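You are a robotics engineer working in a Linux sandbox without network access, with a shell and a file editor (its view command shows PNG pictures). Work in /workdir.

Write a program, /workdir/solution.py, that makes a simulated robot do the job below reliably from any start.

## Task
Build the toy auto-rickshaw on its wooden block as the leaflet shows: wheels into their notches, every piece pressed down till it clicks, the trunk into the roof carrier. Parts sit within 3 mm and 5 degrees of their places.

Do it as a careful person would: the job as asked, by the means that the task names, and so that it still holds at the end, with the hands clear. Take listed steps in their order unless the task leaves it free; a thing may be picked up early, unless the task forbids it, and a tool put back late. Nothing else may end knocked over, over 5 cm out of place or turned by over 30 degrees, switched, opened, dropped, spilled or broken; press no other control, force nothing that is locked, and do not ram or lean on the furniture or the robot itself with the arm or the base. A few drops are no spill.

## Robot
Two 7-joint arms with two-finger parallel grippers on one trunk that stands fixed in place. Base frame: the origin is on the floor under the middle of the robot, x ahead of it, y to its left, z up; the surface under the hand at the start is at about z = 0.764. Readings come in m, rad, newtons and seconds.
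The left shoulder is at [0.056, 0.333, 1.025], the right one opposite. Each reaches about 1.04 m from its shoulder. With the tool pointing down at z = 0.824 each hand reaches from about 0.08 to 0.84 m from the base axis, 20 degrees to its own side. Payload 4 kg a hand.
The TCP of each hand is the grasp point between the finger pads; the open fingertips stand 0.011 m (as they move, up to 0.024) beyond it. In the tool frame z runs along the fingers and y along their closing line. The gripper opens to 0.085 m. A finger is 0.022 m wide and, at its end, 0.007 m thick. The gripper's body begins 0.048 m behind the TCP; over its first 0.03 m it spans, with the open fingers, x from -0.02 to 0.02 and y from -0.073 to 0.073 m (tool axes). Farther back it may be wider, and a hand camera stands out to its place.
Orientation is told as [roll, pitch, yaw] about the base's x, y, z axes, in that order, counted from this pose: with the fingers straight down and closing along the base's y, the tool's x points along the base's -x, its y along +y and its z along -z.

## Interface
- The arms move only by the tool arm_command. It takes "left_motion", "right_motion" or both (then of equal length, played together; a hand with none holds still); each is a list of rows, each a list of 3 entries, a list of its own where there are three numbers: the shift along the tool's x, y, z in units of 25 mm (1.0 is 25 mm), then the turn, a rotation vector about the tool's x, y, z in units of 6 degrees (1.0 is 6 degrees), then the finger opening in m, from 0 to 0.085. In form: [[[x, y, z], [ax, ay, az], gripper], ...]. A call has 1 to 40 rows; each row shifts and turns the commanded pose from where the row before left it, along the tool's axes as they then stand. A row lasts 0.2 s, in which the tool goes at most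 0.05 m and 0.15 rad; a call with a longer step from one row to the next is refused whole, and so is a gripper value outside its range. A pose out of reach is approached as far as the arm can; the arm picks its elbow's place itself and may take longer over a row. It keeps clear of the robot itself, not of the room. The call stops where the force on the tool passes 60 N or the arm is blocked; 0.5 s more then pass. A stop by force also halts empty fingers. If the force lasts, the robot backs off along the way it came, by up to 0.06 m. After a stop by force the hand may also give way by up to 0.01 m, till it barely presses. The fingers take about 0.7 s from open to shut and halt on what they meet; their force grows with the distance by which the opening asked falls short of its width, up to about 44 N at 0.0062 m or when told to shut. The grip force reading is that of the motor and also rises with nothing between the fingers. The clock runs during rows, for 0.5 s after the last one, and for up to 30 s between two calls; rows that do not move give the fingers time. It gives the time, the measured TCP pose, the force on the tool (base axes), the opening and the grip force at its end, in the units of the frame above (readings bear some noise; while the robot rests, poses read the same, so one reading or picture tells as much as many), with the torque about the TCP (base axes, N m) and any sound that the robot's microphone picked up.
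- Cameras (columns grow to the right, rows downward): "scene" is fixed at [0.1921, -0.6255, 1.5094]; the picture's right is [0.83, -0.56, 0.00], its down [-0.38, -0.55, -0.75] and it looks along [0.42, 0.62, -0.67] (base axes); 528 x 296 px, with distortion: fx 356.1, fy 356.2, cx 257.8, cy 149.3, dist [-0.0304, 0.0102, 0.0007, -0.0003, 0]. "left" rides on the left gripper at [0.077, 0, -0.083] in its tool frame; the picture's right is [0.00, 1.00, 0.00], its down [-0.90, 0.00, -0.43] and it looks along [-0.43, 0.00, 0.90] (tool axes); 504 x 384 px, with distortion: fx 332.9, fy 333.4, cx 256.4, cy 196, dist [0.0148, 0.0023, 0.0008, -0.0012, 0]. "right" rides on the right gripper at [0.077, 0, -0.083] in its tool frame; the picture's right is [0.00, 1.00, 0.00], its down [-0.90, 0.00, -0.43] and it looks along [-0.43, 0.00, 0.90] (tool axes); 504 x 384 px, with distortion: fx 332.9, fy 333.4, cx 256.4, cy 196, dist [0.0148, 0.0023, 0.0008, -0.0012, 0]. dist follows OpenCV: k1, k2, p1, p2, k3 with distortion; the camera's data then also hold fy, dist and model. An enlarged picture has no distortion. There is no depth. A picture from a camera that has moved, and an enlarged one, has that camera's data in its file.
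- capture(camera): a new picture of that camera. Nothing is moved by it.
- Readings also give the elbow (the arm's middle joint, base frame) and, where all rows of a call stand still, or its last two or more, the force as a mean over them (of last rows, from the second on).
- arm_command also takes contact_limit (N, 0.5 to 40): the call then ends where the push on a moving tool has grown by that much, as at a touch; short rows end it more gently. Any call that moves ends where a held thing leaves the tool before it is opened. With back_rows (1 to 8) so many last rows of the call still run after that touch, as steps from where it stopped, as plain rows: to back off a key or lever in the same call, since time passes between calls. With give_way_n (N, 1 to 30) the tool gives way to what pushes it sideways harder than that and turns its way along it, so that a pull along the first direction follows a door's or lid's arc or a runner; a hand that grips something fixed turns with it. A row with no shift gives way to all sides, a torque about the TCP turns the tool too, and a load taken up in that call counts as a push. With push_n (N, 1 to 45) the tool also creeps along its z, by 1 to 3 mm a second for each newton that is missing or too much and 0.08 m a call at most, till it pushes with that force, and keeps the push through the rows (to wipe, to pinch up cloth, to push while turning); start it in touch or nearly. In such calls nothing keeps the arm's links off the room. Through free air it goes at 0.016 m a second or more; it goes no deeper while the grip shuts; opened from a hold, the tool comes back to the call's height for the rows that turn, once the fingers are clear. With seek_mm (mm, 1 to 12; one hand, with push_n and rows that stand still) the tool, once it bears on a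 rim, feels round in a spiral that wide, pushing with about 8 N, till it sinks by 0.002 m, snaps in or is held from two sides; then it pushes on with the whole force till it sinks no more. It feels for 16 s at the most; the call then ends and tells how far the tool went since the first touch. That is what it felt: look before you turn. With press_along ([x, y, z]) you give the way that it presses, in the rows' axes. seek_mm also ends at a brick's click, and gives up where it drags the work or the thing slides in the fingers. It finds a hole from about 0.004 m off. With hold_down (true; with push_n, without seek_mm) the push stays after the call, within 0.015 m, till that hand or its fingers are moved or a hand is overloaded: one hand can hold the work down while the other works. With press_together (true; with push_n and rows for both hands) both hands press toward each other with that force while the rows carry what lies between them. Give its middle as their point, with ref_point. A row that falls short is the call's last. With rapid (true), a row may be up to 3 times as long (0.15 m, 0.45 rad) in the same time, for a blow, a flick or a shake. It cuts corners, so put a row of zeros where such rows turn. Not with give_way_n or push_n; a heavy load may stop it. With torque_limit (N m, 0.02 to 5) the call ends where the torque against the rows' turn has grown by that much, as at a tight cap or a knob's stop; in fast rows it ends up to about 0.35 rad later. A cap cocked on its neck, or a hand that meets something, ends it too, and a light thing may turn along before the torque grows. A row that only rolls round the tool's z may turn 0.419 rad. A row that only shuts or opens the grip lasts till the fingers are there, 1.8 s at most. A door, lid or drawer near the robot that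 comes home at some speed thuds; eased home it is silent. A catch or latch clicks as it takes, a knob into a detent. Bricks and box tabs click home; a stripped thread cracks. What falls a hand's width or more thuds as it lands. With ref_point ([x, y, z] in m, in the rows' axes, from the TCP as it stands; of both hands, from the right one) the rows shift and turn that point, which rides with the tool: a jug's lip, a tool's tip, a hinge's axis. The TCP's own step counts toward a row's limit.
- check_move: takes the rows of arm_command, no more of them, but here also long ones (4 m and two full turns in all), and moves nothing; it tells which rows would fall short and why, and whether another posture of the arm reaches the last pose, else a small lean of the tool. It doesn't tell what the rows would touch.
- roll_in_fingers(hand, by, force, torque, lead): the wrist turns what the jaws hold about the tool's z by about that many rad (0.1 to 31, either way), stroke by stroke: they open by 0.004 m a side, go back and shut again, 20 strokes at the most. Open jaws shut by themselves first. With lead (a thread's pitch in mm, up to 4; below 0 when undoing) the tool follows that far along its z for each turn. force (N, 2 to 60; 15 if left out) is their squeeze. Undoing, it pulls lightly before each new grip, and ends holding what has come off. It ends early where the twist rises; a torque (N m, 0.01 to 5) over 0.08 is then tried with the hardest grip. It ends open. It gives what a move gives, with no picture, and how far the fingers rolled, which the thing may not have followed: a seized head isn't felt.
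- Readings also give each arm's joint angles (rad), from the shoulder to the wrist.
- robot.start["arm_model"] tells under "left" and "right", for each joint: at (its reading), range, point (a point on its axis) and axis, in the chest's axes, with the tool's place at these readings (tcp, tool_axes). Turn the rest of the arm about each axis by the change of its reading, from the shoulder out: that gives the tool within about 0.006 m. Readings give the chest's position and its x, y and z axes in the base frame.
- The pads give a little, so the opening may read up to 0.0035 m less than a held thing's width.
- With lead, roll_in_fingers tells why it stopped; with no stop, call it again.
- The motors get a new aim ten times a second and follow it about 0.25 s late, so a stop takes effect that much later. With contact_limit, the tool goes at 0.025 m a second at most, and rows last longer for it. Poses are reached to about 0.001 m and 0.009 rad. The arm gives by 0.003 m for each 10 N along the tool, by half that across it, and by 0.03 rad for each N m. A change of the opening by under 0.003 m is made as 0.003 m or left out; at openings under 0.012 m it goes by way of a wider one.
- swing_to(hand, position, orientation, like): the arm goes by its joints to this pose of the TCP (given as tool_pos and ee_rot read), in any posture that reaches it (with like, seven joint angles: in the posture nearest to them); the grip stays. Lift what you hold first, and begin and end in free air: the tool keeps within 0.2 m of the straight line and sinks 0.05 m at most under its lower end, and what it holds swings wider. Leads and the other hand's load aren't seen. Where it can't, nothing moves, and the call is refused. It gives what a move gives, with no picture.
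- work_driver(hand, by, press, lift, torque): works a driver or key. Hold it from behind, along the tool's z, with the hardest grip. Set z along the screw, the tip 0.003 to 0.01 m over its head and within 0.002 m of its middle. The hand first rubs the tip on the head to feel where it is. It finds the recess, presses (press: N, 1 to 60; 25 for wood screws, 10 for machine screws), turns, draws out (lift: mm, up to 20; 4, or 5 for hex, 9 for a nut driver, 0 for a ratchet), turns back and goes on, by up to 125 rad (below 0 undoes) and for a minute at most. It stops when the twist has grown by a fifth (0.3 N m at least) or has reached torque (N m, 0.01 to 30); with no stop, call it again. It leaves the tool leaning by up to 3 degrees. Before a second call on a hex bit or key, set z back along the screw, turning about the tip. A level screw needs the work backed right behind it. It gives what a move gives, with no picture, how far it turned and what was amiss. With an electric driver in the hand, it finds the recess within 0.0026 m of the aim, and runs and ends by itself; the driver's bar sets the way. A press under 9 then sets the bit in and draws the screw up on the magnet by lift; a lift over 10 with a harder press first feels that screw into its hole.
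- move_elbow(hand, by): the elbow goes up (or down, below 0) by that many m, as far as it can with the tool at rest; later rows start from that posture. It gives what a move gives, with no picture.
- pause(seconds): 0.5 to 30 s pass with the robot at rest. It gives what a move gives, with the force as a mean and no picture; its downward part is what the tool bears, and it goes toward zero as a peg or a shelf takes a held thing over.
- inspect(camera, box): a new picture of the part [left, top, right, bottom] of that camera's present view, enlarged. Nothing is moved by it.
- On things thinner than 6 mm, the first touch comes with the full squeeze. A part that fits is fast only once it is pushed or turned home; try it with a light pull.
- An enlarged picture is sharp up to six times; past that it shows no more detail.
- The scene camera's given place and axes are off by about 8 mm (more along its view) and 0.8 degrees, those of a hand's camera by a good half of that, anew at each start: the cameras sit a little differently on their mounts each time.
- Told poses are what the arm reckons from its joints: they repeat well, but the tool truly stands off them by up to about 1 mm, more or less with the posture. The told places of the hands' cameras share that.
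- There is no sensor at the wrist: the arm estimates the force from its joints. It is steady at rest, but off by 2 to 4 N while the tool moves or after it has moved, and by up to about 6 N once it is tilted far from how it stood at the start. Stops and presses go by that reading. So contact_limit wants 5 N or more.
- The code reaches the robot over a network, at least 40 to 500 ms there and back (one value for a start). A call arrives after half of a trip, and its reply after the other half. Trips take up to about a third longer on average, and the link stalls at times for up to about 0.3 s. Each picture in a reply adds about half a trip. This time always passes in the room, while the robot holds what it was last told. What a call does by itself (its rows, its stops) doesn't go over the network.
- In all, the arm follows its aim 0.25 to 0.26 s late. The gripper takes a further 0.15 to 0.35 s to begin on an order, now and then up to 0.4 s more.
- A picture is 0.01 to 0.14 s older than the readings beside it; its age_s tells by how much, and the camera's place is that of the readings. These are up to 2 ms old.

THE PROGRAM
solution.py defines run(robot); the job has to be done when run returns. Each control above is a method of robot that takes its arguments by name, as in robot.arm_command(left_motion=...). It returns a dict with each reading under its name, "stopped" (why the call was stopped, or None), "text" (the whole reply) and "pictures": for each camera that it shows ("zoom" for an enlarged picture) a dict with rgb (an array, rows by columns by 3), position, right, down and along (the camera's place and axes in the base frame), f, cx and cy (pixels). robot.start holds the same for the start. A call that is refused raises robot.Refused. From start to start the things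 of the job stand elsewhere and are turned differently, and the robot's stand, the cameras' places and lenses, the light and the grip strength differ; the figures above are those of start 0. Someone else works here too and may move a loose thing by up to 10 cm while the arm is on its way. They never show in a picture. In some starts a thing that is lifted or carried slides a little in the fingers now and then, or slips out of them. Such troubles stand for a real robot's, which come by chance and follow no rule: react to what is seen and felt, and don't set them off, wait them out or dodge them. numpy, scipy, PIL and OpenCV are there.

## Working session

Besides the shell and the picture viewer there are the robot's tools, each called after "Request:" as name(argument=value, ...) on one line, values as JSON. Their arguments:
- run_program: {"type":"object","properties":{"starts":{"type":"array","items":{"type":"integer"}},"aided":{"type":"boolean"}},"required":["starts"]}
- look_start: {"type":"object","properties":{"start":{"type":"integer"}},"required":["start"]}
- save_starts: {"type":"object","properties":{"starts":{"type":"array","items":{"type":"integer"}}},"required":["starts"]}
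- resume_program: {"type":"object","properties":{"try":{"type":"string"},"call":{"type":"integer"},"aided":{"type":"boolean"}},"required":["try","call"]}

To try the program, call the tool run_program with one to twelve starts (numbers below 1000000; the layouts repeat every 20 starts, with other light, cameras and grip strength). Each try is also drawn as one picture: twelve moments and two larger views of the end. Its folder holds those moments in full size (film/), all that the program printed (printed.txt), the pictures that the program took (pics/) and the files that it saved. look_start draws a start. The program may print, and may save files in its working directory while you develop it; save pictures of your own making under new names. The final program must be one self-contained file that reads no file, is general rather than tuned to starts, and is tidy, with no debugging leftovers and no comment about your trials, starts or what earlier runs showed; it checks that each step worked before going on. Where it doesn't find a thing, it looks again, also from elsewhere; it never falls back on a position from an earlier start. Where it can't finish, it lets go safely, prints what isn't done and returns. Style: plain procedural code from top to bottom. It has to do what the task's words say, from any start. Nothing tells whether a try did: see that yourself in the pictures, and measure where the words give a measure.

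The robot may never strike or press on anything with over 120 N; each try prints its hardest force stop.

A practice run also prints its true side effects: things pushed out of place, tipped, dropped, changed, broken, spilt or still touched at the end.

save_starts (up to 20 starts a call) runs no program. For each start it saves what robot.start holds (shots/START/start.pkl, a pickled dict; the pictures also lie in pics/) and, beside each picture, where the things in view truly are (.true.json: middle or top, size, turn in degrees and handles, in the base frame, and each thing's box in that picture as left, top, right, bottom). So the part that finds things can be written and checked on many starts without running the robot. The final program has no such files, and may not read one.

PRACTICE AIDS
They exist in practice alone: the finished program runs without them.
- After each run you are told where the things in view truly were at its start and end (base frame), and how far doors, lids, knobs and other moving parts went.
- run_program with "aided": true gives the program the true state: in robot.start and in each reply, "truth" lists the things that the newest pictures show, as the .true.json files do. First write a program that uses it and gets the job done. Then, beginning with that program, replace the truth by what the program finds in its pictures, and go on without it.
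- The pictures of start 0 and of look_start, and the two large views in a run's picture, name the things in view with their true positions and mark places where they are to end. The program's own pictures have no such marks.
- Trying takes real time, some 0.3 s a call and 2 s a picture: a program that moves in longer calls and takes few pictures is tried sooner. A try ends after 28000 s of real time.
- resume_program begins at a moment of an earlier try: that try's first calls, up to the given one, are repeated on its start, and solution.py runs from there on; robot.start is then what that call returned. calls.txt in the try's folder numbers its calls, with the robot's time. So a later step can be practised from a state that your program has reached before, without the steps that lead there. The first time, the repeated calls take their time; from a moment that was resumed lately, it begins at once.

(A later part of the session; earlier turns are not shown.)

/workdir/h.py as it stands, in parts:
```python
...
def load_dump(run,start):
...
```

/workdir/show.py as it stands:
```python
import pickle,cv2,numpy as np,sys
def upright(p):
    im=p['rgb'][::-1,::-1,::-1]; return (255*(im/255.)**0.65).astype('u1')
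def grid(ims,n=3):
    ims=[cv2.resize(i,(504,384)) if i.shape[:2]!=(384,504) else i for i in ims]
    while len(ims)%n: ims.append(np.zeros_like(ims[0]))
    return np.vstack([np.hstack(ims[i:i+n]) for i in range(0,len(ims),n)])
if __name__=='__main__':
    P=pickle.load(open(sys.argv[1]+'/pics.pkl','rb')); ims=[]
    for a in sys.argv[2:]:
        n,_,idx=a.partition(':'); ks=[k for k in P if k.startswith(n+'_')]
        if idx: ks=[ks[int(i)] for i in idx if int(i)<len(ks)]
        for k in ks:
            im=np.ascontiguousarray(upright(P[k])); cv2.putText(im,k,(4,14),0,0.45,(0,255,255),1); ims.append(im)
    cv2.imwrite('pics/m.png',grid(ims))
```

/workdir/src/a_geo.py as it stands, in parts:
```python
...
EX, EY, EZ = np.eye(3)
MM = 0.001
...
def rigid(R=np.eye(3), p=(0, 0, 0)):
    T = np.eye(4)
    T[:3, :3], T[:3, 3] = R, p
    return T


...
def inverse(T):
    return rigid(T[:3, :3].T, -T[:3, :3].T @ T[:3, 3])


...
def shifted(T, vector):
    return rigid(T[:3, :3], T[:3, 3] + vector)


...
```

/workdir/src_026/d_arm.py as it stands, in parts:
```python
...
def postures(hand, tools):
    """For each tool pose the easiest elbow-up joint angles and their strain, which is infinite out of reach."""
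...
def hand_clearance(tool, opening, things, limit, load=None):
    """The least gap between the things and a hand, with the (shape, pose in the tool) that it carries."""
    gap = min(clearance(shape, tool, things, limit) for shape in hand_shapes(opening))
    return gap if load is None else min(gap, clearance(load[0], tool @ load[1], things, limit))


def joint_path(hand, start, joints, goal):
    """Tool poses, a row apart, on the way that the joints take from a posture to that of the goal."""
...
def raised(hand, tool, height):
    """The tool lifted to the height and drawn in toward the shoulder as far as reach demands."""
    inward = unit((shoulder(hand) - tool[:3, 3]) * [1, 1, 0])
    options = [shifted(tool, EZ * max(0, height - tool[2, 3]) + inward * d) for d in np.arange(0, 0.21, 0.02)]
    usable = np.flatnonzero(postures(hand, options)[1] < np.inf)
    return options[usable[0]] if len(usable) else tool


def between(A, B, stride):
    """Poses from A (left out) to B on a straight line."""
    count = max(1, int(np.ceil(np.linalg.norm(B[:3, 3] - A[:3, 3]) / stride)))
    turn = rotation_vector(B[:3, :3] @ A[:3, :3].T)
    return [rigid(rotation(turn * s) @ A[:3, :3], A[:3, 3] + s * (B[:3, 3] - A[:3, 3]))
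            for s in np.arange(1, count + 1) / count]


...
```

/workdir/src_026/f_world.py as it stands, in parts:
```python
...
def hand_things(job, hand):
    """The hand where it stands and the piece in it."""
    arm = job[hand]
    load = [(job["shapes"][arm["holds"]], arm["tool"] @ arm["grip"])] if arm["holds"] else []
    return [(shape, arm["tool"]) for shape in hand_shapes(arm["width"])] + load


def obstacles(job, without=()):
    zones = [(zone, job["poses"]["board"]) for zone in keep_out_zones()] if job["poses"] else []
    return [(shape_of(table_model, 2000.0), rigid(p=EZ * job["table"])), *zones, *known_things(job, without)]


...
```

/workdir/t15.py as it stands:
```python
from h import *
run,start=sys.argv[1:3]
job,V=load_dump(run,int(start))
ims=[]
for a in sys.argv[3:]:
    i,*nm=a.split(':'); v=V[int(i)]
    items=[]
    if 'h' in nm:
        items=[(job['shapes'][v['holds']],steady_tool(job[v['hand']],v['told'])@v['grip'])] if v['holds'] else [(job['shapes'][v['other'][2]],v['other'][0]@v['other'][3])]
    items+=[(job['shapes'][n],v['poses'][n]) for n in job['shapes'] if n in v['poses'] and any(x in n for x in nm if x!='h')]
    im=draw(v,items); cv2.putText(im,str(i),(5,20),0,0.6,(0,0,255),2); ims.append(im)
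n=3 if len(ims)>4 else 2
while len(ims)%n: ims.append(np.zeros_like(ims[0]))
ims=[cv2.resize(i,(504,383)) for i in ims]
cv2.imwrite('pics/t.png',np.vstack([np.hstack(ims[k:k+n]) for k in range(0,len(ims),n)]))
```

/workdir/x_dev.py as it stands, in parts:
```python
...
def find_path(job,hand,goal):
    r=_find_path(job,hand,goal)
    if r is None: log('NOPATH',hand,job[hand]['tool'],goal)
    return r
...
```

```bash
cd /workdir && sed -i 's#| sed .s/contact_limit#| awk '"'"'/NOPATH/{if(n++>1)next} !/NOPATH/{n=0} {print}'"'"' | sed '"'"'s/contact_limit#' lg.sh && cat lg.sh && cat src/d_arm.py && python t15.py 026 229 251 252 253 254 >/dev/null
```

```text
#!/bin/bash
# usage: lg.sh run_start from to [grep -v pattern]
awk -v a=$2 -v b=$3 '$1+0>=a && $1+0<=b' runs/$1/log.txt | grep -v "ease_off\|changed by as much\|pick_up.*True\|insert.*-> True\|set_down.*True${4:+\|$4}" | awk '/NOPATH/{if(n++>1)next} !/NOPATH/{n=0} {print}' | sed 's/contact_limit://; s/  */ /g; s/ clock:.*//; s/follow //; s/stopped in row//; s/; the commanded.*//; s/lean0 //; s/-0\.0\b/0/g; s/\b0\.0\b/0/g; s/, / /g' | cut -c1-170
# ---------------------------------------------------------------- the arms

HANDS = ("left", "right")
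SIDE, OTHER = {"left": 1, "right": -1}, {"left": "right", "right": "left"}
JOINT_SIGNS = {"left": np.array([-1, 1, 1, 1, 1, 1, 1]), "right": np.array([1, 1, -1, 1, -1, 1, -1])}
JOINT_LIMITS = np.array([3.054, 2.199, 3.054, 2.53, 3.054, 2.042, 3.054])
UPPER_ARM, FOREARM, WRIST_TO_TCP = 0.4208, 0.3143, 0.3095
POINTING_DOWN = np.diag([-1.0, 1.0, -1.0])


def shoulder(hand):
    return np.array([0.06, 0.33 * SIDE[hand], 1.025])


def hinge(axis, angle):
    """Rotation matrices about the y (1) or z (2) axis."""
    R = np.zeros(np.shape(angle) + (3, 3))
    i, j = (axis + 1) % 3, (axis + 2) % 3
    R[..., axis, axis] = 1
    R[..., i, i] = R[..., j, j] = np.cos(angle)
    R[..., j, i] = np.sin(angle)
    R[..., i, j] = -R[..., j, i]
    return R


def tool_at(hand, joints):
    a = joints * JOINT_SIGNS[hand]
    upper = hinge(2, a[0]) @ hinge(1, a[1])
    fore = upper @ hinge(2, a[2]) @ hinge(1, a[3])
    R = fore @ hinge(2, a[4]) @ hinge(1, a[5]) @ hinge(2, a[6] + np.pi)
    return rigid(R, shoulder(hand) + UPPER_ARM * upper[:, 2] + FOREARM * fore[:, 2] + WRIST_TO_TCP * R[:, 2])


def postures(hand, tools):
    """For each tool pose the easiest elbow-up joint angles and their strain, which is infinite out of reach."""
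    tools = np.reshape(tools, (-1, 4, 4))
    wrist = tools[:, :3, 3] - WRIST_TO_TCP * tools[:, :3, 2] - shoulder(hand)
    distance = np.linalg.norm(wrist, axis=1)
    slack = UPPER_ARM + FOREARM - distance
    axis = unit(wrist)
    along = np.minimum((UPPER_ARM ** 2 - FOREARM ** 2 + distance ** 2) / (2 * distance), UPPER_ARM - 1e-4)
    up = unit(EZ - axis * axis[:, 2:])
    swivel = np.radians(np.arange(-45, 46, 15))
    out = np.cos(swivel)[:, None] * up[:, None] + np.sin(swivel)[:, None] * np.cross(axis, up)[:, None]
    elbow = (along[:, None] * axis)[:, None] + np.sqrt(UPPER_ARM ** 2 - along ** 2)[:, None, None] * out

    def angles_of(v):
        return np.arctan2(v[..., 1], v[..., 0]), np.arctan2(np.hypot(v[..., 0], v[..., 1]), v[..., 2])

    a1, a2 = angles_of(elbow)
    R = hinge(2, a1) @ hinge(1, a2)
    a3, a4 = angles_of(np.einsum("nsji,nsj->nsi", R, wrist[:, None] - elbow))
    rest = (R @ hinge(2, a3) @ hinge(1, a4)).swapaxes(2, 3) @ tools[:, None, :3, :3]
    a5, a6 = angles_of(rest[..., 2])
    joints = np.stack([a1, a2, a3, a4, a5, a6, np.arctan2(-rest[..., 2, 1], rest[..., 2, 0])], -1) * JOINT_SIGNS[hand]
    margin = np.minimum((JOINT_LIMITS - np.abs(joints)).min(2), a6)
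    strain = np.where(margin > 0.15, 1.5 * swivel ** 2 + 10 * np.maximum(0, 0.5 - margin) ** 2, np.inf)
    strain += np.where(slack > 0.008, (np.maximum(0, 0.04 - slack) / 0.03) ** 2, np.inf)[:, None]
    best = strain.argmin(1)
    return joints[np.arange(len(tools)), best], strain.min(1)


def take_reading(job, reply):
    for hand in HANDS:
        arm = job[hand]
        R = Rotation.from_euler("xyz", reply[hand + "_ee_rot"]).as_matrix() @ POINTING_DOWN
        arm["reading"] = arm["tool"] = rigid(R, reply[hand + "_tool_pos"])
        arm["joints"] = np.array(reply[hand + "_joint angles"])
        arm["force"] = np.array(reply[hand + "_wrist_force"])
        arm["width"] = np.clip(reply[hand + "_gripper_width"] / MM, 0, WIDEST)
    job["clicked"] |= "heard: snap" in reply.get("text", "")
    return reply


def rows_along(poses, opening, stride):
    """arm_command rows from the first pose through the others, in steps no longer than the stride."""
    rows = []
    for A, B in zip(poses, poses[1:]):
        step = inverse(A) @ B
        shift, turn = step[:3, 3], rotation_vector(step[:3, :3])
        count = max(1, int(np.ceil(max(np.linalg.norm(shift) / stride, np.linalg.norm(turn) / 0.145))))
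        for k in range(count):
            rows.append([(rotation(turn * k / count).T @ shift / count / 0.025).tolist(),
                         (np.degrees(turn) / count / 6).tolist(), opening * MM])
    return rows


def move(job, hand, poses, stride=0.045, rest=0, **options):
    """Takes the tool from where it is through the poses; gives None or why it stopped."""
    arm = job[hand]
    rows = rows_along([arm["tool"], *poses], arm["opening"], stride)
    rows += [[[0, 0, 0], [0, 0, 0], arm["opening"] * MM]] * rest
    for first in range(0, len(rows), 40):
        reply = take_reading(job, job["robot"].arm_command(**{hand + "_motion": rows[first:first + 40]}, **options))
        if reply["stopped"]:
            return reply["stopped"]
    return None


def set_opening(job, hand, opening):
    if job[hand]["opening"] != opening:
        job[hand]["opening"] = opening
        move(job, hand, [], rest=1)


def still_held(arm):
    return max(0.8, arm["held_width"] - 4.5) < arm["width"] < arm["held_width"] + 3


def hand_clearance(tool, opening, things, limit, load=None):
    """The least gap between the things and a hand, with the (shape, pose in the tool) that it carries."""
    gap = min(clearance(shape, tool, things, limit) for shape in hand_shapes(opening))
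    return gap if load is None else min(gap, clearance(load[0], tool @ load[1], things, limit))


def joint_path(hand, start, joints, goal):
    """Tool poses, a row apart, on the way that the joints take from a posture to that of the goal."""
    end = postures(hand, goal)[0][0]
    fine = [tool_at(hand, joints + (end - joints) * s) for s in np.linspace(0, 1, 41)]
    first, last = inverse(fine[0]) @ start, inverse(fine[-1]) @ goal
    steps = [max(np.linalg.norm(B[:3, 3] - A[:3, 3]) / 0.043, np.radians(angle_between(A, B)) / 0.135)
             for A, B in zip(fine, fine[1:])]
    progress = np.r_[0, np.cumsum(steps)]
    path = []
    for s in np.interp(np.linspace(0, progress[-1], int(progress[-1]) + 2)[1:], progress, np.linspace(0, 1, 41)):
        turn = (1 - s) * rotation_vector(first[:3, :3]) + s * rotation_vector(last[:3, :3])
        blend = rigid(rotation(turn), (1 - s) * first[:3, 3] + s * last[:3, 3])
        path.append(tool_at(hand, joints + (end - joints) * s) @ blend)
    return path[:-1] + [goal]


def raised(hand, tool, height):
    """The tool lifted to the height and drawn in toward the shoulder as far as reach demands."""
    inward = unit((shoulder(hand) - tool[:3, 3]) * [1, 1, 0])
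    options = [shifted(tool, EZ * max(0, height - tool[2, 3]) + inward * d) for d in np.arange(0, 0.21, 0.02)]
    usable = np.flatnonzero(postures(hand, options)[1] < np.inf)
    return options[usable[0]] if len(usable) else tool


def between(A, B, stride):
    """Poses from A (left out) to B on a straight line."""
    count = max(1, int(np.ceil(np.linalg.norm(B[:3, 3] - A[:3, 3]) / stride)))
    turn = rotation_vector(B[:3, :3] @ A[:3, :3].T)
    return [rigid(rotation(turn * s) @ A[:3, :3], A[:3, 3] + s * (B[:3, 3] - A[:3, 3]))
            for s in np.arange(1, count + 1) / count]


def find_path(job, hand, goal):
    """The lowest way to the goal that keeps hand and load well clear of everything, or None."""
    arm, things = job[hand], obstacles(job) + hand_things(job, OTHER[hand])
    load = (job["shapes"][arm["holds"]], arm["grip"]) if arm["holds"] else None
    start = arm["tool"]
    unseen = [(things[0][0], shifted(things[0][1], EZ * 0.04))]

    def gap_at(tool, limit, more=()):
        return hand_clearance(tool, max(arm["opening"], arm["width"]), [*things, *more], limit, load)

    least = min(gap_at(start, 0.01), gap_at(goal, 0.01)) - MM
    for height in np.r_[0, job["table"] + np.arange(0.12, 0.45, 0.04)]:
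        top, over = raised(hand, start, height), raised(hand, goal, height)
        rise = [top] if np.linalg.norm(top - start) > 1e-9 else []
        sink = [goal] if np.linalg.norm(over - goal) > 1e-9 else []
        joints = arm["joints"] + np.subtract(*postures(hand, [top, start])[0])
        sweep = joint_path(hand, top, joints, over)
        away = [min(distance_between(T, start), distance_between(T, goal)) for T in sweep]
        if (all(gap_at(T, 0.03, unseen * bool(d > 0.02)) > min(0.025, least + 0.3 * d) for T, d in zip(sweep, away))
                and all(gap_at(T, 0.01) > min(least, 0.006)
                        for T in between(start, top, 0.015) + between(over, goal, 0.015))):
            return rise + sweep + sink
    return None


def travel(job, hand, goal, rest=1):
    """Takes the hand through free air to the goal; tells whether it got there."""
    other = OTHER[hand]
    if not job[other]["stays"]:
        park(job, other)
    job[hand]["stays"] = False
    for _ in range(3):
        path = find_path(job, hand, goal)
        if path is None and np.linalg.norm(job[other]["tool"][:3, 3] - lookout(job, other)) < 0.15:
            park(job, other, 0.2)
            path = find_path(job, hand, goal)
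        if path is None:
            return False
        move(job, hand, path, rest=rest)
        if job[hand]["holds"] and not still_held(job[hand]):
            return False
        if distance_between(job[hand]["tool"], goal) < 0.005 and angle_between(job[hand]["tool"], goal) < 2:
            return True
    return False


def lookout(job, hand):
    return np.array([0.34, 0.43 * SIDE[hand], job["table"] + 0.31])


def park(job, hand, farther=0):
    """Puts the hand up at its own side, out of the other's way, where its camera has the vehicle in view."""
    target = job["poses"]["frame"][:3, 3] + EZ * 0.05 if "frame" in job["poses"] else np.array([0.55, 0, 0.85])
    sight = target - lookout(job, hand) - EY * SIDE[hand] * farther
    tools, _, strain = viewpoints(job, hand, target, sight, np.linalg.norm(sight))
    path = find_path(job, hand, tools[strain.argmin()]) if len(tools) else None
    job[hand]["stays"] = path is not None and move(job, hand, path, rest=1) is None
```

View /workdir/pics/t.png

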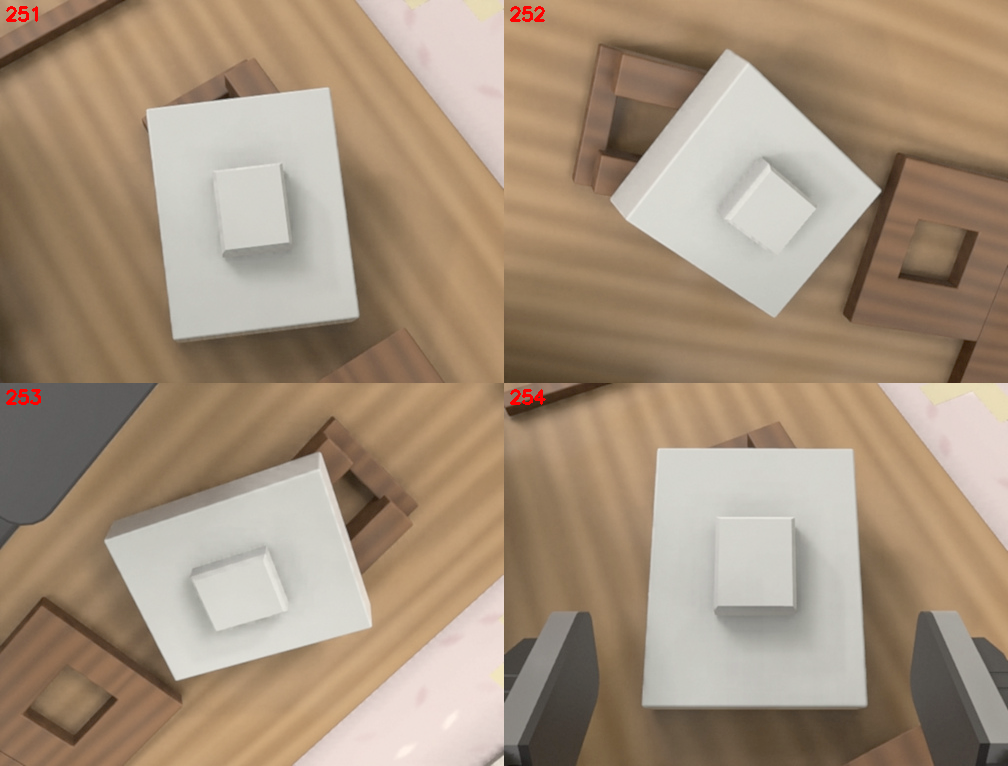

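```bash
cd /workdir && cat t35.py; cat src/k_grasp.py; ./lg.sh 026_start229 1282 1304 | cut -c1-200; grep -n "PLAN roof" runs/026_start229/log.txt | cut -c1-200
```

```text
from h import *
import warnings; warnings.filterwarnings('ignore')
job,V=load_dump('023',163)
B=job['poses']['board']
def pose(*a): return B@rigid(Rotation.from_euler('xyz',a[3:],degrees=True).as_matrix(),np.array(a[:3])*MM)
start=pose(-306.6,-98.5,21.1,179.4,-60,80.7); goal=pose(-246,-53.3,34.9,-180,-45,169.9)
hand='right'; arm=job[hand]; arm['tool']=start; arm['joints']=postures(hand,start)[0][0]; arm['opening']=arm['width']=34
print(postures(hand,[start,goal]))
for h in job['table']+np.arange(0.12,0.45,0.04): print(h,raised(hand,start,h)[:3,3],raised(hand,goal,h)[:3,3])
print(find_path(job,hand,goal) is None)
things=obstacles(job)+hand_things(job,'left'); names=['table']+list(job['poses'])+['lf','lw']
for h in np.r_[0,job['table']+np.arange(0.12,0.45,0.04)]:
    top,over=raised(hand,start,h),raised(hand,goal,h)
    joints = arm["joints"] + np.subtract(*postures(hand, [top, start])[0])
    sweep=joint_path(hand,top,joints,over)
    def worst(Ts):
        r=min((hand_clearance(T,34,[t],0.03),n) for T in Ts for n,t in zip(names,things)); return '%s %.1f'%(r[1],r[0]*1000)
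    print('%.2f'%h,len(sweep),worst([start]),worst([goal]),worst(sweep),'|',worst(between(start,top,0.015)),worst(between(over,goal,0.015)))
# ---------------------------------------------------------------- choosing hand, grasp and way

STEEPEST, STOP_COST, SHOVE = 62, 4.0, 0.03


@functools.cache
def grasps_of(name):
    """Ways to hold the piece: the tool's poses in the piece's axes, the widths held (mm) and how poor each hold is."""
    found = []
    for axis, *ranges in KIT[name]["pinches"]:
        low, high = np.array([span(extent) for extent in ranges]).T
        width, y = (high - low)[axis], np.eye(3)[axis]
        steps = [[(a + b) / 2] if k == axis else np.linspace(a, b, int(min(b - a, 60)) + 2)
                 for k, (a, b) in enumerate(zip(low, high))]
        face = np.array(list(itertools.product(*steps)))
        for z in about(y, np.arange(0, 360, 15)) @ np.roll(y, 1):
            x = np.cross(y, z)
            across, along = face @ x, face @ z
            half = np.ptp(across) / 2
            count = min(6, int(half / 5) + 1)
            for side, depth in itertools.product(across.mean() + np.arange(-count, count + 1) * max(5, half / 6), (3.5, 5, 8, 12, 17, 24)):
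                under = np.abs(across - side) < PAD_WIDTH / 2 - 1.5
                if not under.any():
                    continue
                tip = along[under].min() + depth
                under &= along < tip
                spread = np.sqrt(across[under].var() + along[under].var() + 1)
                contact = face[under].mean(0)
                cost = (3 / spread + min(np.hypot(*contact[:2]), 40) / 30 + abs(contact @ x - side) / 8 + max(0, 12 - depth) ** 2 / 60
                        + max(0, tip - contact @ z - 12) / 6)
                place = (side * x + face[0, axis] * y + (tip - fingertip(width)) * z) * MM
                found += [(rigid(np.c_[s * x, s * y, z], place), width, cost) for s in (1, -1)]
    return tuple(map(np.array, zip(*found)))


@functools.cache
def rests_of(name):
    """Poses in which the piece stands firmly on flat ground at the origin, each with the radius of its foot."""
    shape = shape_of(KIT[name]["model"])
    if KIT[name]["twins"] is ROLLING:
        return [(rigid(p=-EZ * shape["bounds"][0, 2]), shape["reach"])]
    cloud = np.random.default_rng(0).uniform(*shape["bounds"], (8000, 3))
    centre = cloud[depth_outside(shape, cloud).min(1) < 0].mean(0)
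    rests = []
    for *down, distance in np.unique(np.round(ConvexHull(shape["hull"]).equations, 5), axis=0):
        R = rotation(turn_between(np.array(down), -EZ))
        rest = rigid(R, np.r_[-(R @ centre)[:2], -distance])
        points = carry(rest, shape["hull"])
        foot = points[points[:, 2] < 0.2 * MM, :2]
        margin = -ConvexHull(foot, qhull_options="QJ").equations[:, 2].max() if len(foot) > 3 else 0
        known = any((rest @ twin)[2, :3] @ other[2, :3] > 0.99 for other, _ in rests for twin in KIT[name]["twins"])
        if margin > 0.12 * carry(rest, centre)[2] and not known:
            rests.append((rest, np.linalg.norm(foot, axis=1).max()))
    return rests


def lean_cost(tools):
    tilt = np.degrees(np.arccos(np.clip(-tools[..., 2, 2], -1, 1)))
    return np.where(tilt < STEEPEST, 0.8 * (tilt / 45) ** 2, np.inf)


def hand_corners(tools, widths):
    """The outermost corners of the hand at each of the tool poses."""
    tips = [np.c_[np.full(len(widths), x), s * (widths / 2 + 12), fingertip(widths)] * MM
            for x in span(PAD_WIDTH) for s in (-1, 1)]
    wrist = shape_of(wrist_model, 8.0)["hull"]
    corners = np.concatenate([np.stack(tips, 1), np.broadcast_to(wrist, (len(widths), *wrist.shape))], 1)
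    return corners @ tools[..., :3, :3].swapaxes(-1, -2) + tools[..., None, :3, 3]


def reach_cost(job, hand, tools, widths, rise=0.02):
    """The cost of working at and above each tool pose: for lean, strain, hanging low off the board, crossing over
    and being like a pose that has just failed."""
    cost = lean_cost(tools)
    use = np.flatnonzero(cost < np.inf)
    if len(use):
        tools, bounds = tools[use], job["shapes"]["board"]["bounds"]
        corners = hand_corners(tools, widths[use])
        height = corners[..., 2] - job["table"]
        local = carry(inverse(job["poses"]["board"]), corners)[..., :2]
        beyond = np.linalg.norm(local - np.clip(local, *bounds[:, :2]), axis=2)
        cost[use] += np.where(height.min(1) > MM, 30 * np.maximum(0, np.minimum(beyond - 0.08, 0.25) - height).max(1), np.inf)
        cost[use] += np.where(np.linalg.norm(corners - lookout(job, OTHER[hand]), axis=2).min(1) > 0.22,
                              4 * np.maximum(0, -SIDE[hand] * tools[:, 1, 3] - 0.1), np.inf)
        for failed in job[hand]["shunned"]:
            change = np.abs(inverse(failed) @ tools - np.eye(4))
            cost[use] += 1.5 * (change < [0.35, 0.35, 0.35, 0.02]).all((1, 2))
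        higher = tools + np.outer(np.r_[0, 0, rise, 0], [0, 0, 0, 1])
        cost[use] += np.max([postures(hand, poses)[1] for poses in (tools, higher, tools @ offset(0, 0, -45))], 0)
    return cost


def cheapest(bounds, extra):
    """The option with the least cost and that cost; extra(k) is what option k costs above its bound."""
    best, least, patience = None, np.inf, 0.1
    for k in np.argsort(bounds):
        if bounds[k] + patience >= least:
            break
        cost = bounds[k] + extra(k)
        patience += 0.015 * (cost < np.inf)
        if cost < least:
            best, least = k, cost
    return best, least


def finger_room(piece_at, tool, width, things):
    """The cost of a grasp for its tightness, and the opening with which the fingers best come and go."""
    gap = hand_clearance(tool, width, things, 4 * MM)
    if gap < MM or hand_clearance(tool, width + 2, [piece_at], MM) < 0.3 * MM:
        return np.inf, None
    options = []
    for opening in np.clip(width + np.array([12, 8, 5]), 13, WIDEST):
        least = gap
        for back in (0, 10, 22, 45):
            if least > MM:
                least = min(least, hand_clearance(tool @ offset(0, 0, -back), opening, [*things, piece_at], 4 * MM))
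        options.append((least, opening))
        if least > 0.9 * gap:
            break
    gap, opening = max(options)
    for up in (0.012, 0.03):
        gap = min(gap, hand_clearance(shifted(tool, EZ * up), width, things, 4 * MM))
    return (3 * MM / gap - 0.75 if gap > MM else np.inf), opening


def free_spots(job, name, foot):
    """Flat places on the board, clear of its pockets, with the most room round them."""
    board = job["poses"]["board"]
    spots = carry(board, np.array([(x, y, 0) for x in range(-400, 401, 15) for y in range(-105, 200, 15)]) * MM)
    spots[:, 2] = ground_height(job, spots)
    disc = np.vstack([about(EZ, np.arange(0, 360, 15)) @ EX * (foot + 0.008) * share for share in (0.3, 0.55, 0.8, 1)])
    flat = (ground_height(job, (spots[:, None] + disc).reshape(-1, 3)).reshape(len(spots), -1) == spots[:, 2:]).all(1)
    spots = spots[flat]
    pegs = np.vstack([carry(board @ KIT[other]["pocket"], job["shapes"][other]["probes"]) for other in KIT])
    holes = cKDTree(pegs[pegs[:, 2] < board[2, 3] + (TRAY_TOP - 1) * MM, :2])
    others = cKDTree(np.vstack([carry(T, shape["skin"]["p"][::20])[:, :2] for shape, T in known_things(job, [name, "board"])]))
    room = others.query(spots[:, :2])[0] * ((holes.query(spots[:, :2])[0] > foot + 0.005) | (foot > 0.035))
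    chosen = []
    for k in np.argsort(-room):
        if room[k] > foot + 0.01 and all(np.linalg.norm(spots[k] - spot) > 0.04 for spot in chosen):
            chosen.append(spots[k])
    return chosen[:24]


def upright(name, T):
    """Of the poses that look the same, the one with the piece's top most upward."""
    return max((T @ twin for twin in KIT[name]["twins"]), key=lambda U: U[2, 2])


def giver_of(job):
    """The hand that holds a piece out for the other to take, or None."""
    return next((hand for hand in HANDS if job[hand]["holds"]), None)


def leanings(job, name, T):
    """The piece's pose, then that pose tipped more and more as a hand at the edge of reach has to lean outward."""
    middle = carry(T, job["shapes"][name]["middle"])
    axis = unit(np.cross(middle - shoulder(nearer_hands(middle)[0]), EZ))
    return [nudged(T, np.r_[0, 0, 0, axis * lean], middle) for lean in np.radians([0, 4, 8, 14])]


def plan_move(job, name):
    """The best next move of the piece, or None.

    A move names hand, grasp, width, the openings to come and to go with, the piece's pose at its end and what that end is:
    its "place", a "stop" on the board or a "handover"."""
    T = job["poses"][name] = upright(name, job["poses"][name])
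    for start in [T] if giver_of(job) else leanings(job, name, T):
        if plan := plan_from(job, name, start) or (None if giver_of(job) else plan_handover(job, name, start)):
            return dict(plan, lean=inverse(T) @ start)
    return None


def shortlist(grasps, costs, tightness):
    """The cheapest grasps that have room, no two of them much alike, and their costs."""
    chosen = {}
    for g in np.argsort(costs)[:np.isfinite(costs).sum()]:
        new = all(distance_between(grasps[g], grasps[h]) > 0.006 or angle_between(grasps[g], grasps[h]) > 20 for h in chosen)
        if len(chosen) < 30 and new and (cost := costs[g] + tightness(g)) < np.inf:
            chosen[g] = cost
    return chosen


def plan_handover(job, name, start):
    """A move that holds the piece out over the board so that the other hand can take it as its place demands."""
    shape, things = job["shapes"][name], obstacles(job, [name])
    grasps, widths, poorness = grasps_of(name)
    home = job["poses"]["frame"] @ KIT[name]["place"]
    spots = carry(job["poses"]["board"], np.array([(-230, 0, 130), (230, 0, 130), (0, -40, 260)]) * MM)

    def choices(hand, T):
        return shortlist(grasps, poorness + reach_cost(job, hand, T @ grasps, widths),
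                         lambda g: finger_room((shape, T), T @ grasps[g], widths[g], things)[0])

    @functools.cache
    def meeting(hand, first, last):
        opened = [(part, grasps[first]) for opening in (widths[first], WIDEST) for part in hand_shapes(min(opening, widths[first] + 10))]
        if min(hand_clearance(grasps[last] @ offset(0, 0, -back), min(WIDEST, widths[last] + 8), opened, 0.005) for back in (0, 25)) < 0.005:
            return np.inf, None
        turns = about(EZ, np.arange(0, 360, 20)) @ rotation(turn_between(unit(grasps[first, :3, 2] + grasps[last, :3, 2]), -EZ))
        poses = np.array([rigid(R, spot - R @ shape["middle"]) for spot in spots for R in turns])
        pairs = (hand, first), (OTHER[hand], last)
        cost = sum(reach_cost(job, side, poses @ grasps[g], np.full(len(poses), widths[g])) for side, g in pairs)
        apart = sum(-SIDE[side] * (poses @ grasps[g])[:, 1, 2] for side, g in pairs)
        cost += np.where(apart > 0.4, 2 - apart + 3 * poses[:, 2, 3], np.inf)
        k, least = cheapest(cost, lambda k: 0 if all(hand_clearance(poses[k] @ grasps[g], WIDEST, things, 0.03) >= 0.03
                                                     for _, g in pairs) else np.inf)
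        return least, poses[k] if k is not None else None

    options = {}
    for hand in HANDS:
        firsts = choices(hand, start)
        lasts = choices(OTHER[hand], home) if firsts else {}
        options.update({(hand, first, last): firsts[first] + lasts[last] for first in firsts for last in lasts})
    k, _ = cheapest(np.array(list(options.values())), lambda k: meeting(*list(options)[k])[0])
    if k is None:
        return None
    hand, g, _ = option = list(options)[k]
    return dict(hand=hand, grasp=grasps[g], width=widths[g], end=meeting(*option)[1], kind="handover",
                come=finger_room((shape, start), start @ grasps[g], widths[g], things)[1])


def plan_from(job, name, start):
    """The best move of the piece to its place or, where no grasp serves both ends, to a stop on the board."""
    shape, things, giver = job["shapes"][name], obstacles(job, [name]), giver_of(job)
    grasps, widths, poorness = grasps_of(name)
    twins = np.array(KIT[name]["twins"])
    homes = job["poses"]["frame"] @ KIT[name]["place"] @ twins
    rests = rests_of(name)
    giving = [(part, job[giver]["tool"]) for more in (0, 10)
              for part in hand_shapes(min(WIDEST, job[giver]["width"] + more))] if giver else []

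    def room(T, g):
        return finger_room((shape, T), T @ grasps[g], widths[g], things)

    def move_of(hand, g, end, kind):
        return dict(hand=HANDS[hand], grasp=grasps[g], width=widths[g], end=end, kind=kind,
                    come=room_at_start(g)[1], go=room(end, g)[1])

    room_at_start = functools.cache(lambda g: finger_room((shape, start), start @ grasps[g], widths[g], things + giving))
    room_at_home = functools.cache(lambda t, g: room(homes[t], g)[0])
    picking = np.array([poorness + reach_cost(job, hand, start @ grasps, widths) + (np.inf if hand == giver else 0)
                        for hand in HANDS])
    placing = np.array([[reach_cost(job, hand, T @ grasps, widths, 0.07) + lean_cost(T @ grasps) / 2 for T in homes]
                        for hand in HANDS])

    def best_finish(before, extra):
        def cost(k):
            _, t, g = np.unravel_index(k, placing.shape)
            first = extra(g)
            return first + room_at_home(t, g) if first < np.inf else first
        k, least = cheapest((before + placing).ravel(), cost)
        return least, k is not None and np.unravel_index(k, placing.shape)

    direct, choice = best_finish(picking[:, None], lambda g: room_at_start(g)[0])
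    if direct < picking.min() + STOP_COST + 2 or not rests:
        return move_of(choice[0], choice[2], homes[choice[1]], "place") if choice else None

    resting = np.array([[np.where(hand_corners(rest @ twin @ grasps, widths)[..., 2].min(1) > 2 * MM,
                                  lean_cost(rest @ twin @ grasps), np.inf) for twin in twins] for rest, _ in rests])
    regrasping = resting[:, 0] + poorness
    finishes = [best_finish(cost, lambda g: 0) for cost in regrasping]
    onward = [(least, choice and choice[2]) for least, choice in finishes]
    later = (resting.min(1) + np.array([least for least, _ in finishes])[:, None]).min(0) + STOP_COST + regrasping
    onward = [min(now, (row.min(), row.argmin())) for now, row in zip(onward, later)]
    bounds = picking[:, None, None] + resting + np.array([least for least, _ in onward])[:, None, None] + STOP_COST

    @functools.cache
    def stops(r):
        poses = [rigid(R, spot) @ rests[r][0] for spot in free_spots(job, name, rests[r][1])
                 for R in about(EZ, np.arange(0, 360, 20))]
        poses = np.reshape([T for T in poses if clearance(shape, T, known_things(job, [name, "board"]), 0.01) >= 0.01], (-1, 4, 4))
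        g = onward[r][1]
        hands = [HANDS[finishes[r][1][0]]] if onward[r][0] == finishes[r][0] else HANDS
        return poses, np.min([reach_cost(job, hand, poses @ grasps[g], np.full(len(poses), widths[g])) for hand in hands], 0)

    @functools.cache
    def best_stop(hand, r, t, g):
        poses, after = stops(r)
        ends = poses @ twins[t]
        cost = reach_cost(job, HANDS[hand], ends @ grasps[g], np.full(len(ends), widths[g])) + after
        cost += np.linalg.norm(ends[:, :3, 3] - start[:3, 3], axis=1)
        cost[np.argsort(cost)[40:]] = np.inf
        k, least = cheapest(cost, lambda k: room(ends[k], g)[0] + room(poses[k], onward[r][1])[0])
        return (least - resting[r, t, g] - resting[r, 0, onward[r][1]], ends[k]) if k is not None else (np.inf, None)

    def cost_by_stop(k):
        option = np.unravel_index(k, bounds.shape)
        first = room_at_start(option[3])[0]
        return first + best_stop(*option)[0] if first < np.inf else first

    k, least = cheapest(np.where(bounds < direct, bounds, np.inf).ravel(), cost_by_stop)
    if least < direct:
        option = np.unravel_index(k, bounds.shape)
        return move_of(option[0], option[3], best_stop(*option)[1], "stop")
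    return move_of(choice[0], choice[2], homes[choice[1]], "place") if choice else None


def pick_cost(job, name, T):
    """The cost of the easiest grasp of the piece at this pose."""
    grasps, widths, poorness = grasps_of(name)
    piece_at, things = (job["shapes"][name], T), obstacles(job, [name])
    bounds = poorness + np.min([reach_cost(job, hand, T @ grasps, widths) for hand in HANDS], 0)
    return cheapest(bounds, lambda g: finger_room(piece_at, T @ grasps[g], widths[g], things)[0])[1]


def shove_stroke(job, name, contact, direction):
    """The hand and the first and last tool pose with which shut fingers push the piece at the contact, or None."""
    shape, T, things = job["shapes"][name], job["poses"][name], obstacles(job, [name])
    hand, bottom = nearer_hands(contact)[0], carry(T, shape["hull"])[:, 2].min()
    outward, heading = (np.degrees(np.arctan2(v[1], v[0])) for v in (contact - shoulder(hand), direction))
    for height, tilt, spin in itertools.product((3 * MM, 11 * MM, 19 * MM), (0, 15, 30), (90, 270, 0, 180)):
        R = rotation(turn_between(-EZ, slanted(outward, tilt))) @ about(EZ, heading + spin) @ POINTING_DOWN
        tool = rigid(R, contact - R[:, 2] * fingertip(0) * MM)
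        tool[2, 3] += bottom + height - hand_corners(tool[None], np.zeros(1))[..., 2].min()
        line = [shifted(tool, direction * k * 3 * MM) for k in range(-14, 15)]
        touch = next((k for k, U in enumerate(line) if hand_clearance(U, 0, [(shape, T)], MM) < 0), 0)
        stroke = line[touch - 3:touch + int(SHOVE / (3 * MM))]
        if 3 <= touch < 16 and np.isfinite(postures(hand, [*stroke, shifted(stroke[0], EZ * 0.04)])[1]).all() and all(
                hand_clearance(U, 0, things, 2 * MM) >= 2 * MM for U in stroke):
            return hand, stroke[0], stroke[-1]
    return None


def plan_shove(job, name):
    """For a piece that no hand can take: the push after which it should be easiest to take, or None.

    The piece is expected to slide and turn as flat things do, and to go farther where a corner of it is held back."""
    shape, T, others = job["shapes"][name], job["poses"][name], known_things(job, [name, "board"])
    points, middle, flat = carry(T, shape["probes"]), carry(T, shape["middle"]), squared(shape, T)
    flat[2, 3] += points[:, 2].min() - carry(flat, shape["probes"])[:, 2].min()
    goal, gyration = carry(job["poses"]["board"], job["shapes"]["board"]["middle"]), shape["reach"] / 2
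    options = []
    for direction, share in itertools.product(about(EZ, np.arange(0, 360, 30)) @ EX, (-0.6, 0, 0.6)):
        side = np.cross(EZ, direction)
        lever = share * np.abs((points - middle) @ side).max()
        rear = ((points - middle) @ direction)[np.abs((points - middle) @ side - lever) < 0.01].min(initial=0)
        step = np.r_[direction * gyration ** 2, -EZ * lever] * SHOVE / (gyration ** 2 + lever ** 2)
        for farther in (0, 0.01, 0.02) if share else (0,):
            end = shifted(nudged(flat, step, middle), direction * farther)
            if hover_height(job, name, end) > -2 * MM and clearance(shape, end, others, MM) > 0:
                cost = min(pick_cost(job, name, U) + k for k, U in enumerate(leanings(job, name, end)))
                cost = min(cost, 15) + 20 * np.linalg.norm(carry(end, shape["middle"]) - goal)
                options.append((cost, middle + direction * rear + side * lever, direction))
                break
    strokes = (shove_stroke(job, name, contact, direction) for _, contact, direction in sorted(options, key=score_of))
    return next(filter(None, strokes), None)
1282 study roof carrier v251.. True 0.762 <56.2 133.2 -11.5|-179.6 12.2 -25.4>
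1282 locate roof carrier -> True
1282 search roof carrier -> True
1282 PLAN roof carrier <56.2 133.2 -11.5|-179.6 12.2 -25.4> r w54 come66 go66 tilt 57>45 tip(-11 0 10) STOP <240.9 30.5 9.0|170.0 -90.0 0> 4s
1296 track v254 0.83 (1.0 0.4 -0.1|-0.2 0.1 0)
1303 NOPATH right <60.9 131.3 10.0|179.0 -57.1 155.3> <236.7 31.3 37.1|-180.0 45.0 170.0>
1303 NOPATH right <60.9 131.3 10.0|179.0 -57.1 155.3> <236.7 31.3 37.1|-180.0 45.0 170.0>
1303 set_down roof carrier -> False
260:1178  PLAN roof carrier <108.2 195.4 -26.0|-0.1 -0.4 95.3> r w54 come66 go66 tilt 0>0 tip(-0 0 5) lean0 1s
270:1282  PLAN roof carrier <56.2 133.2 -11.5|-179.6 12.2 -25.4> r w54 come66 go66 tilt 57>45 tip(-11 0 10) lean0 STOP <240.9 30.5 9.0|170.0 -90.0 0.0> 4s
327:1366  PLAN roof carrier <57.2 133.3 -12.3|-179.6 12.1 -24.7> r w54 come66 go66 tilt 57>45 tip(-11 0 10) lean0 STOP <270.9 60.5 9.0|170.0 -90.0 0.0> 5s
384:1450  PLAN roof carrier <56.9 132.8 -11.3|-179.8 12.0 -25.2> r w54 come66 go66 tilt 57>45 tip(-11 0 10) lean0 STOP <354.1 44.5 9.0|-10.0 -90.0 0.0> 4s
441:1531  PLAN roof carrier <58.0 132.0 -11.2|179.8 10.6 -25.5> r w54 come66 go66 tilt 56>45 tip(-11 0 10) lean0 STOP <240.9 -30.9 9.0|-170.0 -90.0 0.0> 5s
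498:1616  PLAN roof carrier <58.0 131.1 -11.6|-179.7 11.8 -26.0> r w54 come66 go66 tilt 57>45 tip(-11 0 10) lean0 STOP <324.1 74.5 9.0|-10.0 -90.0 0.0> 6s
555:1704  PLAN roof carrier <58.3 130.2 -12.8|-179.9 11.1 -27.7> r w54 come62 go66 tilt 41>60 tip(-2 0 10) lean0 STOP <270.9 -60.9 9.0|-170.0 -90.0 0.0> 10s
559:1719  PLAN roof carrier <58.3 130.2 -12.8|-179.9 11.1 -27.7> r w54 come62 go66 tilt 41>60 tip(7 0 6) lean0 STOP <270.9 60.5 9.0|170.0 -90.0 0.0> 6s
616:1806  PLAN roof carrier <59.8 129.2 -12.3|-179.6 11.0 -26.7> r w54 come66 go66 tilt 41>60 tip(-2 0 10) lean0 STOP <270.9 -60.9 9.0|-170.0 -90.0 0.0> 6s
673:1897  PLAN roof carrier <61.5 129.4 -12.9|-179.4 10.5 -26.8> r w54 come66 go66 tilt 41>60 tip(-8 0 10) lean0 STOP <331.3 -58.1 9.0|150.0 -90.0 0.0> 5s
677:1906  PLAN roof carrier <61.5 129.4 -12.9|-179.4 10.5 -26.8> r w54 come66 go66 tilt 19>60 tip(19 0 6) lean0 STOP <331.3 -58.1 9.0|30.0 90.0 0.0> 4s
681:1912  PLAN roof carrier <61.5 129.4 -12.9|-179.4 10.5 -26.8> r w54 come66 go66 tilt 41>60 tip(-8 0 10) lean0 STOP <338.7 -61.9 9.0|-30.0 -90.0 0.0> 8s
685:1921  PLAN roof carrier <61.5 129.4 -12.9|-179.4 10.5 -26.8> r w54 come66 go66 tilt 41>60 tip(-8 0 10) lean0 STOP <331.3 -58.1 9.0|150.0 -90.0 0.0> 5s
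689:1928  PLAN roof carrier <61.5 129.4 -12.9|-179.4 10.5 -26.8> r w54 come66 go66 tilt 41>60 tip(17 0 -0) lean0 STOP <270.9 -60.9 9.0|-170.0 -90.0 0.0> 7s
```

```bash
cd /workdir && cat > t41.py <<'E'
from h import *
import warnings; warnings.filterwarnings('ignore')
job,V=load_dump('026',229)
B=job['poses']['board']
def pose(*a): return B@rigid(Rotation.from_euler('xyz',a[3:],degrees=True).as_matrix(),np.array(a[:3])*MM)
start=pose(60.9,131.3,10.0,179.0,-57.1,155.3); goal=pose(236.7,31.3,37.1,-180.0,45.0,170.0)
job['poses'].pop('roof carrier',None)
hand='right'; arm=job[hand]; arm['tool']=start; arm['joints']=postures(hand,start)[0][0]; arm['opening']=0; arm['width']=54
arm['holds']='roof carrier'; arm['grip']=inverse(start)@shifted(pose(56.2,133.2,-11.5,-179.6,12.2,-25.4),EZ*0.018)
print(start,postures(hand,[start,goal]))
for h in job['table']+np.arange(0.12,0.45,0.04): print(h,raised(hand,start,h)[:3,3],raised(hand,goal,h)[:3,3])
print(find_path(job,hand,goal) is None)
things=obstacles(job)+hand_things(job,'left'); names=['table']+['z%d'%k for k in range(5)]+list(job['poses'])+['lf','lw']
load=(job['shapes']['roof carrier'],arm['grip'])
for h in np.r_[0,job['table']+np.arange(0.12,0.45,0.04)]:
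    top,over=raised(hand,start,h),raised(hand,goal,h)
    joints = arm["joints"] + np.subtract(*postures(hand, [top, start])[0])
    sweep=joint_path(hand,top,joints,over)
    def worst(Ts):
        r=min((hand_clearance(T,54,[t],0.03,load),n) for T in Ts for n,t in zip(names,things)); return '%s %.1f'%(r[1],r[0]*1000)
    print('%.2f'%h,len(sweep),worst([start]),worst([goal]),worst(sweep),'|',worst(between(start,top,0.015)),worst(between(over,goal,0.015)))
E
OMP_NUM_THREADS=1 python t41.py
```

```text
[[ 0.23  0.9   0.37  0.67]
 [ 0.49 -0.43  0.76 -0.16]
 [ 0.84  0.01 -0.54  0.82]
 [ 0.    0.    0.    1.  ]] (array([[-0.12,  0.98, -0.  ,  1.65, -1.54,  0.92,  2.54],
       [ 0.37,  0.98, -0.  ,  1.28,  0.66,  1.4 ,  0.73]]), array([0., 0.]))
0.8841213190748822 [ 0.67 -0.16  0.88] [ 0.57 -0.33  0.88]
0.9241213190748823 [ 0.67 -0.16  0.92] [ 0.57 -0.33  0.92]
0.9641213190748823 [ 0.67 -0.16  0.96] [ 0.57 -0.33  0.96]
1.0041213190748823 [ 0.67 -0.16  1.  ] [ 0.57 -0.33  1.  ]
1.0441213190748821 [ 0.67 -0.16  1.04] [ 0.57 -0.33  1.04]
1.0841213190748822 [ 0.67 -0.16  1.08] [ 0.57 -0.33  1.08]
1.1241213190748822 [ 0.67 -0.16  1.12] [ 0.57 -0.33  1.12]
1.1641213190748823 [ 0.67 -0.16  1.16] [ 0.55 -0.33  1.16]
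1.2041213190748823 [ 0.67 -0.16  1.2 ] [ 0.49 -0.33  1.2 ]
True
0.00 17 floor 9.2 headlamp 12.3 table -50.0 | floor 9.2 headlamp 12.3
0.88 17 floor 9.2 headlamp 12.3 headlamp -19.5 | canopy 3.0 headlamp 12.3
0.92 16 floor 9.2 headlamp 12.3 canopy -17.2 | canopy 3.0 headlamp 12.3
0.96 16 floor 9.2 headlamp 12.3 canopy -9.5 | canopy 2.1 headlamp 12.3
1.00 15 floor 9.2 headlamp 12.3 headlamp -5.9 | canopy 2.3 headlamp 12.3
1.04 15 floor 9.2 headlamp 12.3 canopy -0.3 | canopy 2.6 headlamp 12.3
1.08 15 floor 9.2 headlamp 12.3 canopy 25.6 | canopy 2.1 headlamp 12.3
1.12 14 floor 9.2 headlamp 12.3 board 30.0 | canopy 2.1 headlamp 12.3
1.16 14 floor 9.2 headlamp 12.3 board 30.0 | canopy 2.3 headlamp 12.3
1.20 14 floor 9.2 headlamp 12.3 board 30.0 | canopy 2.1 headlamp 11.7
```

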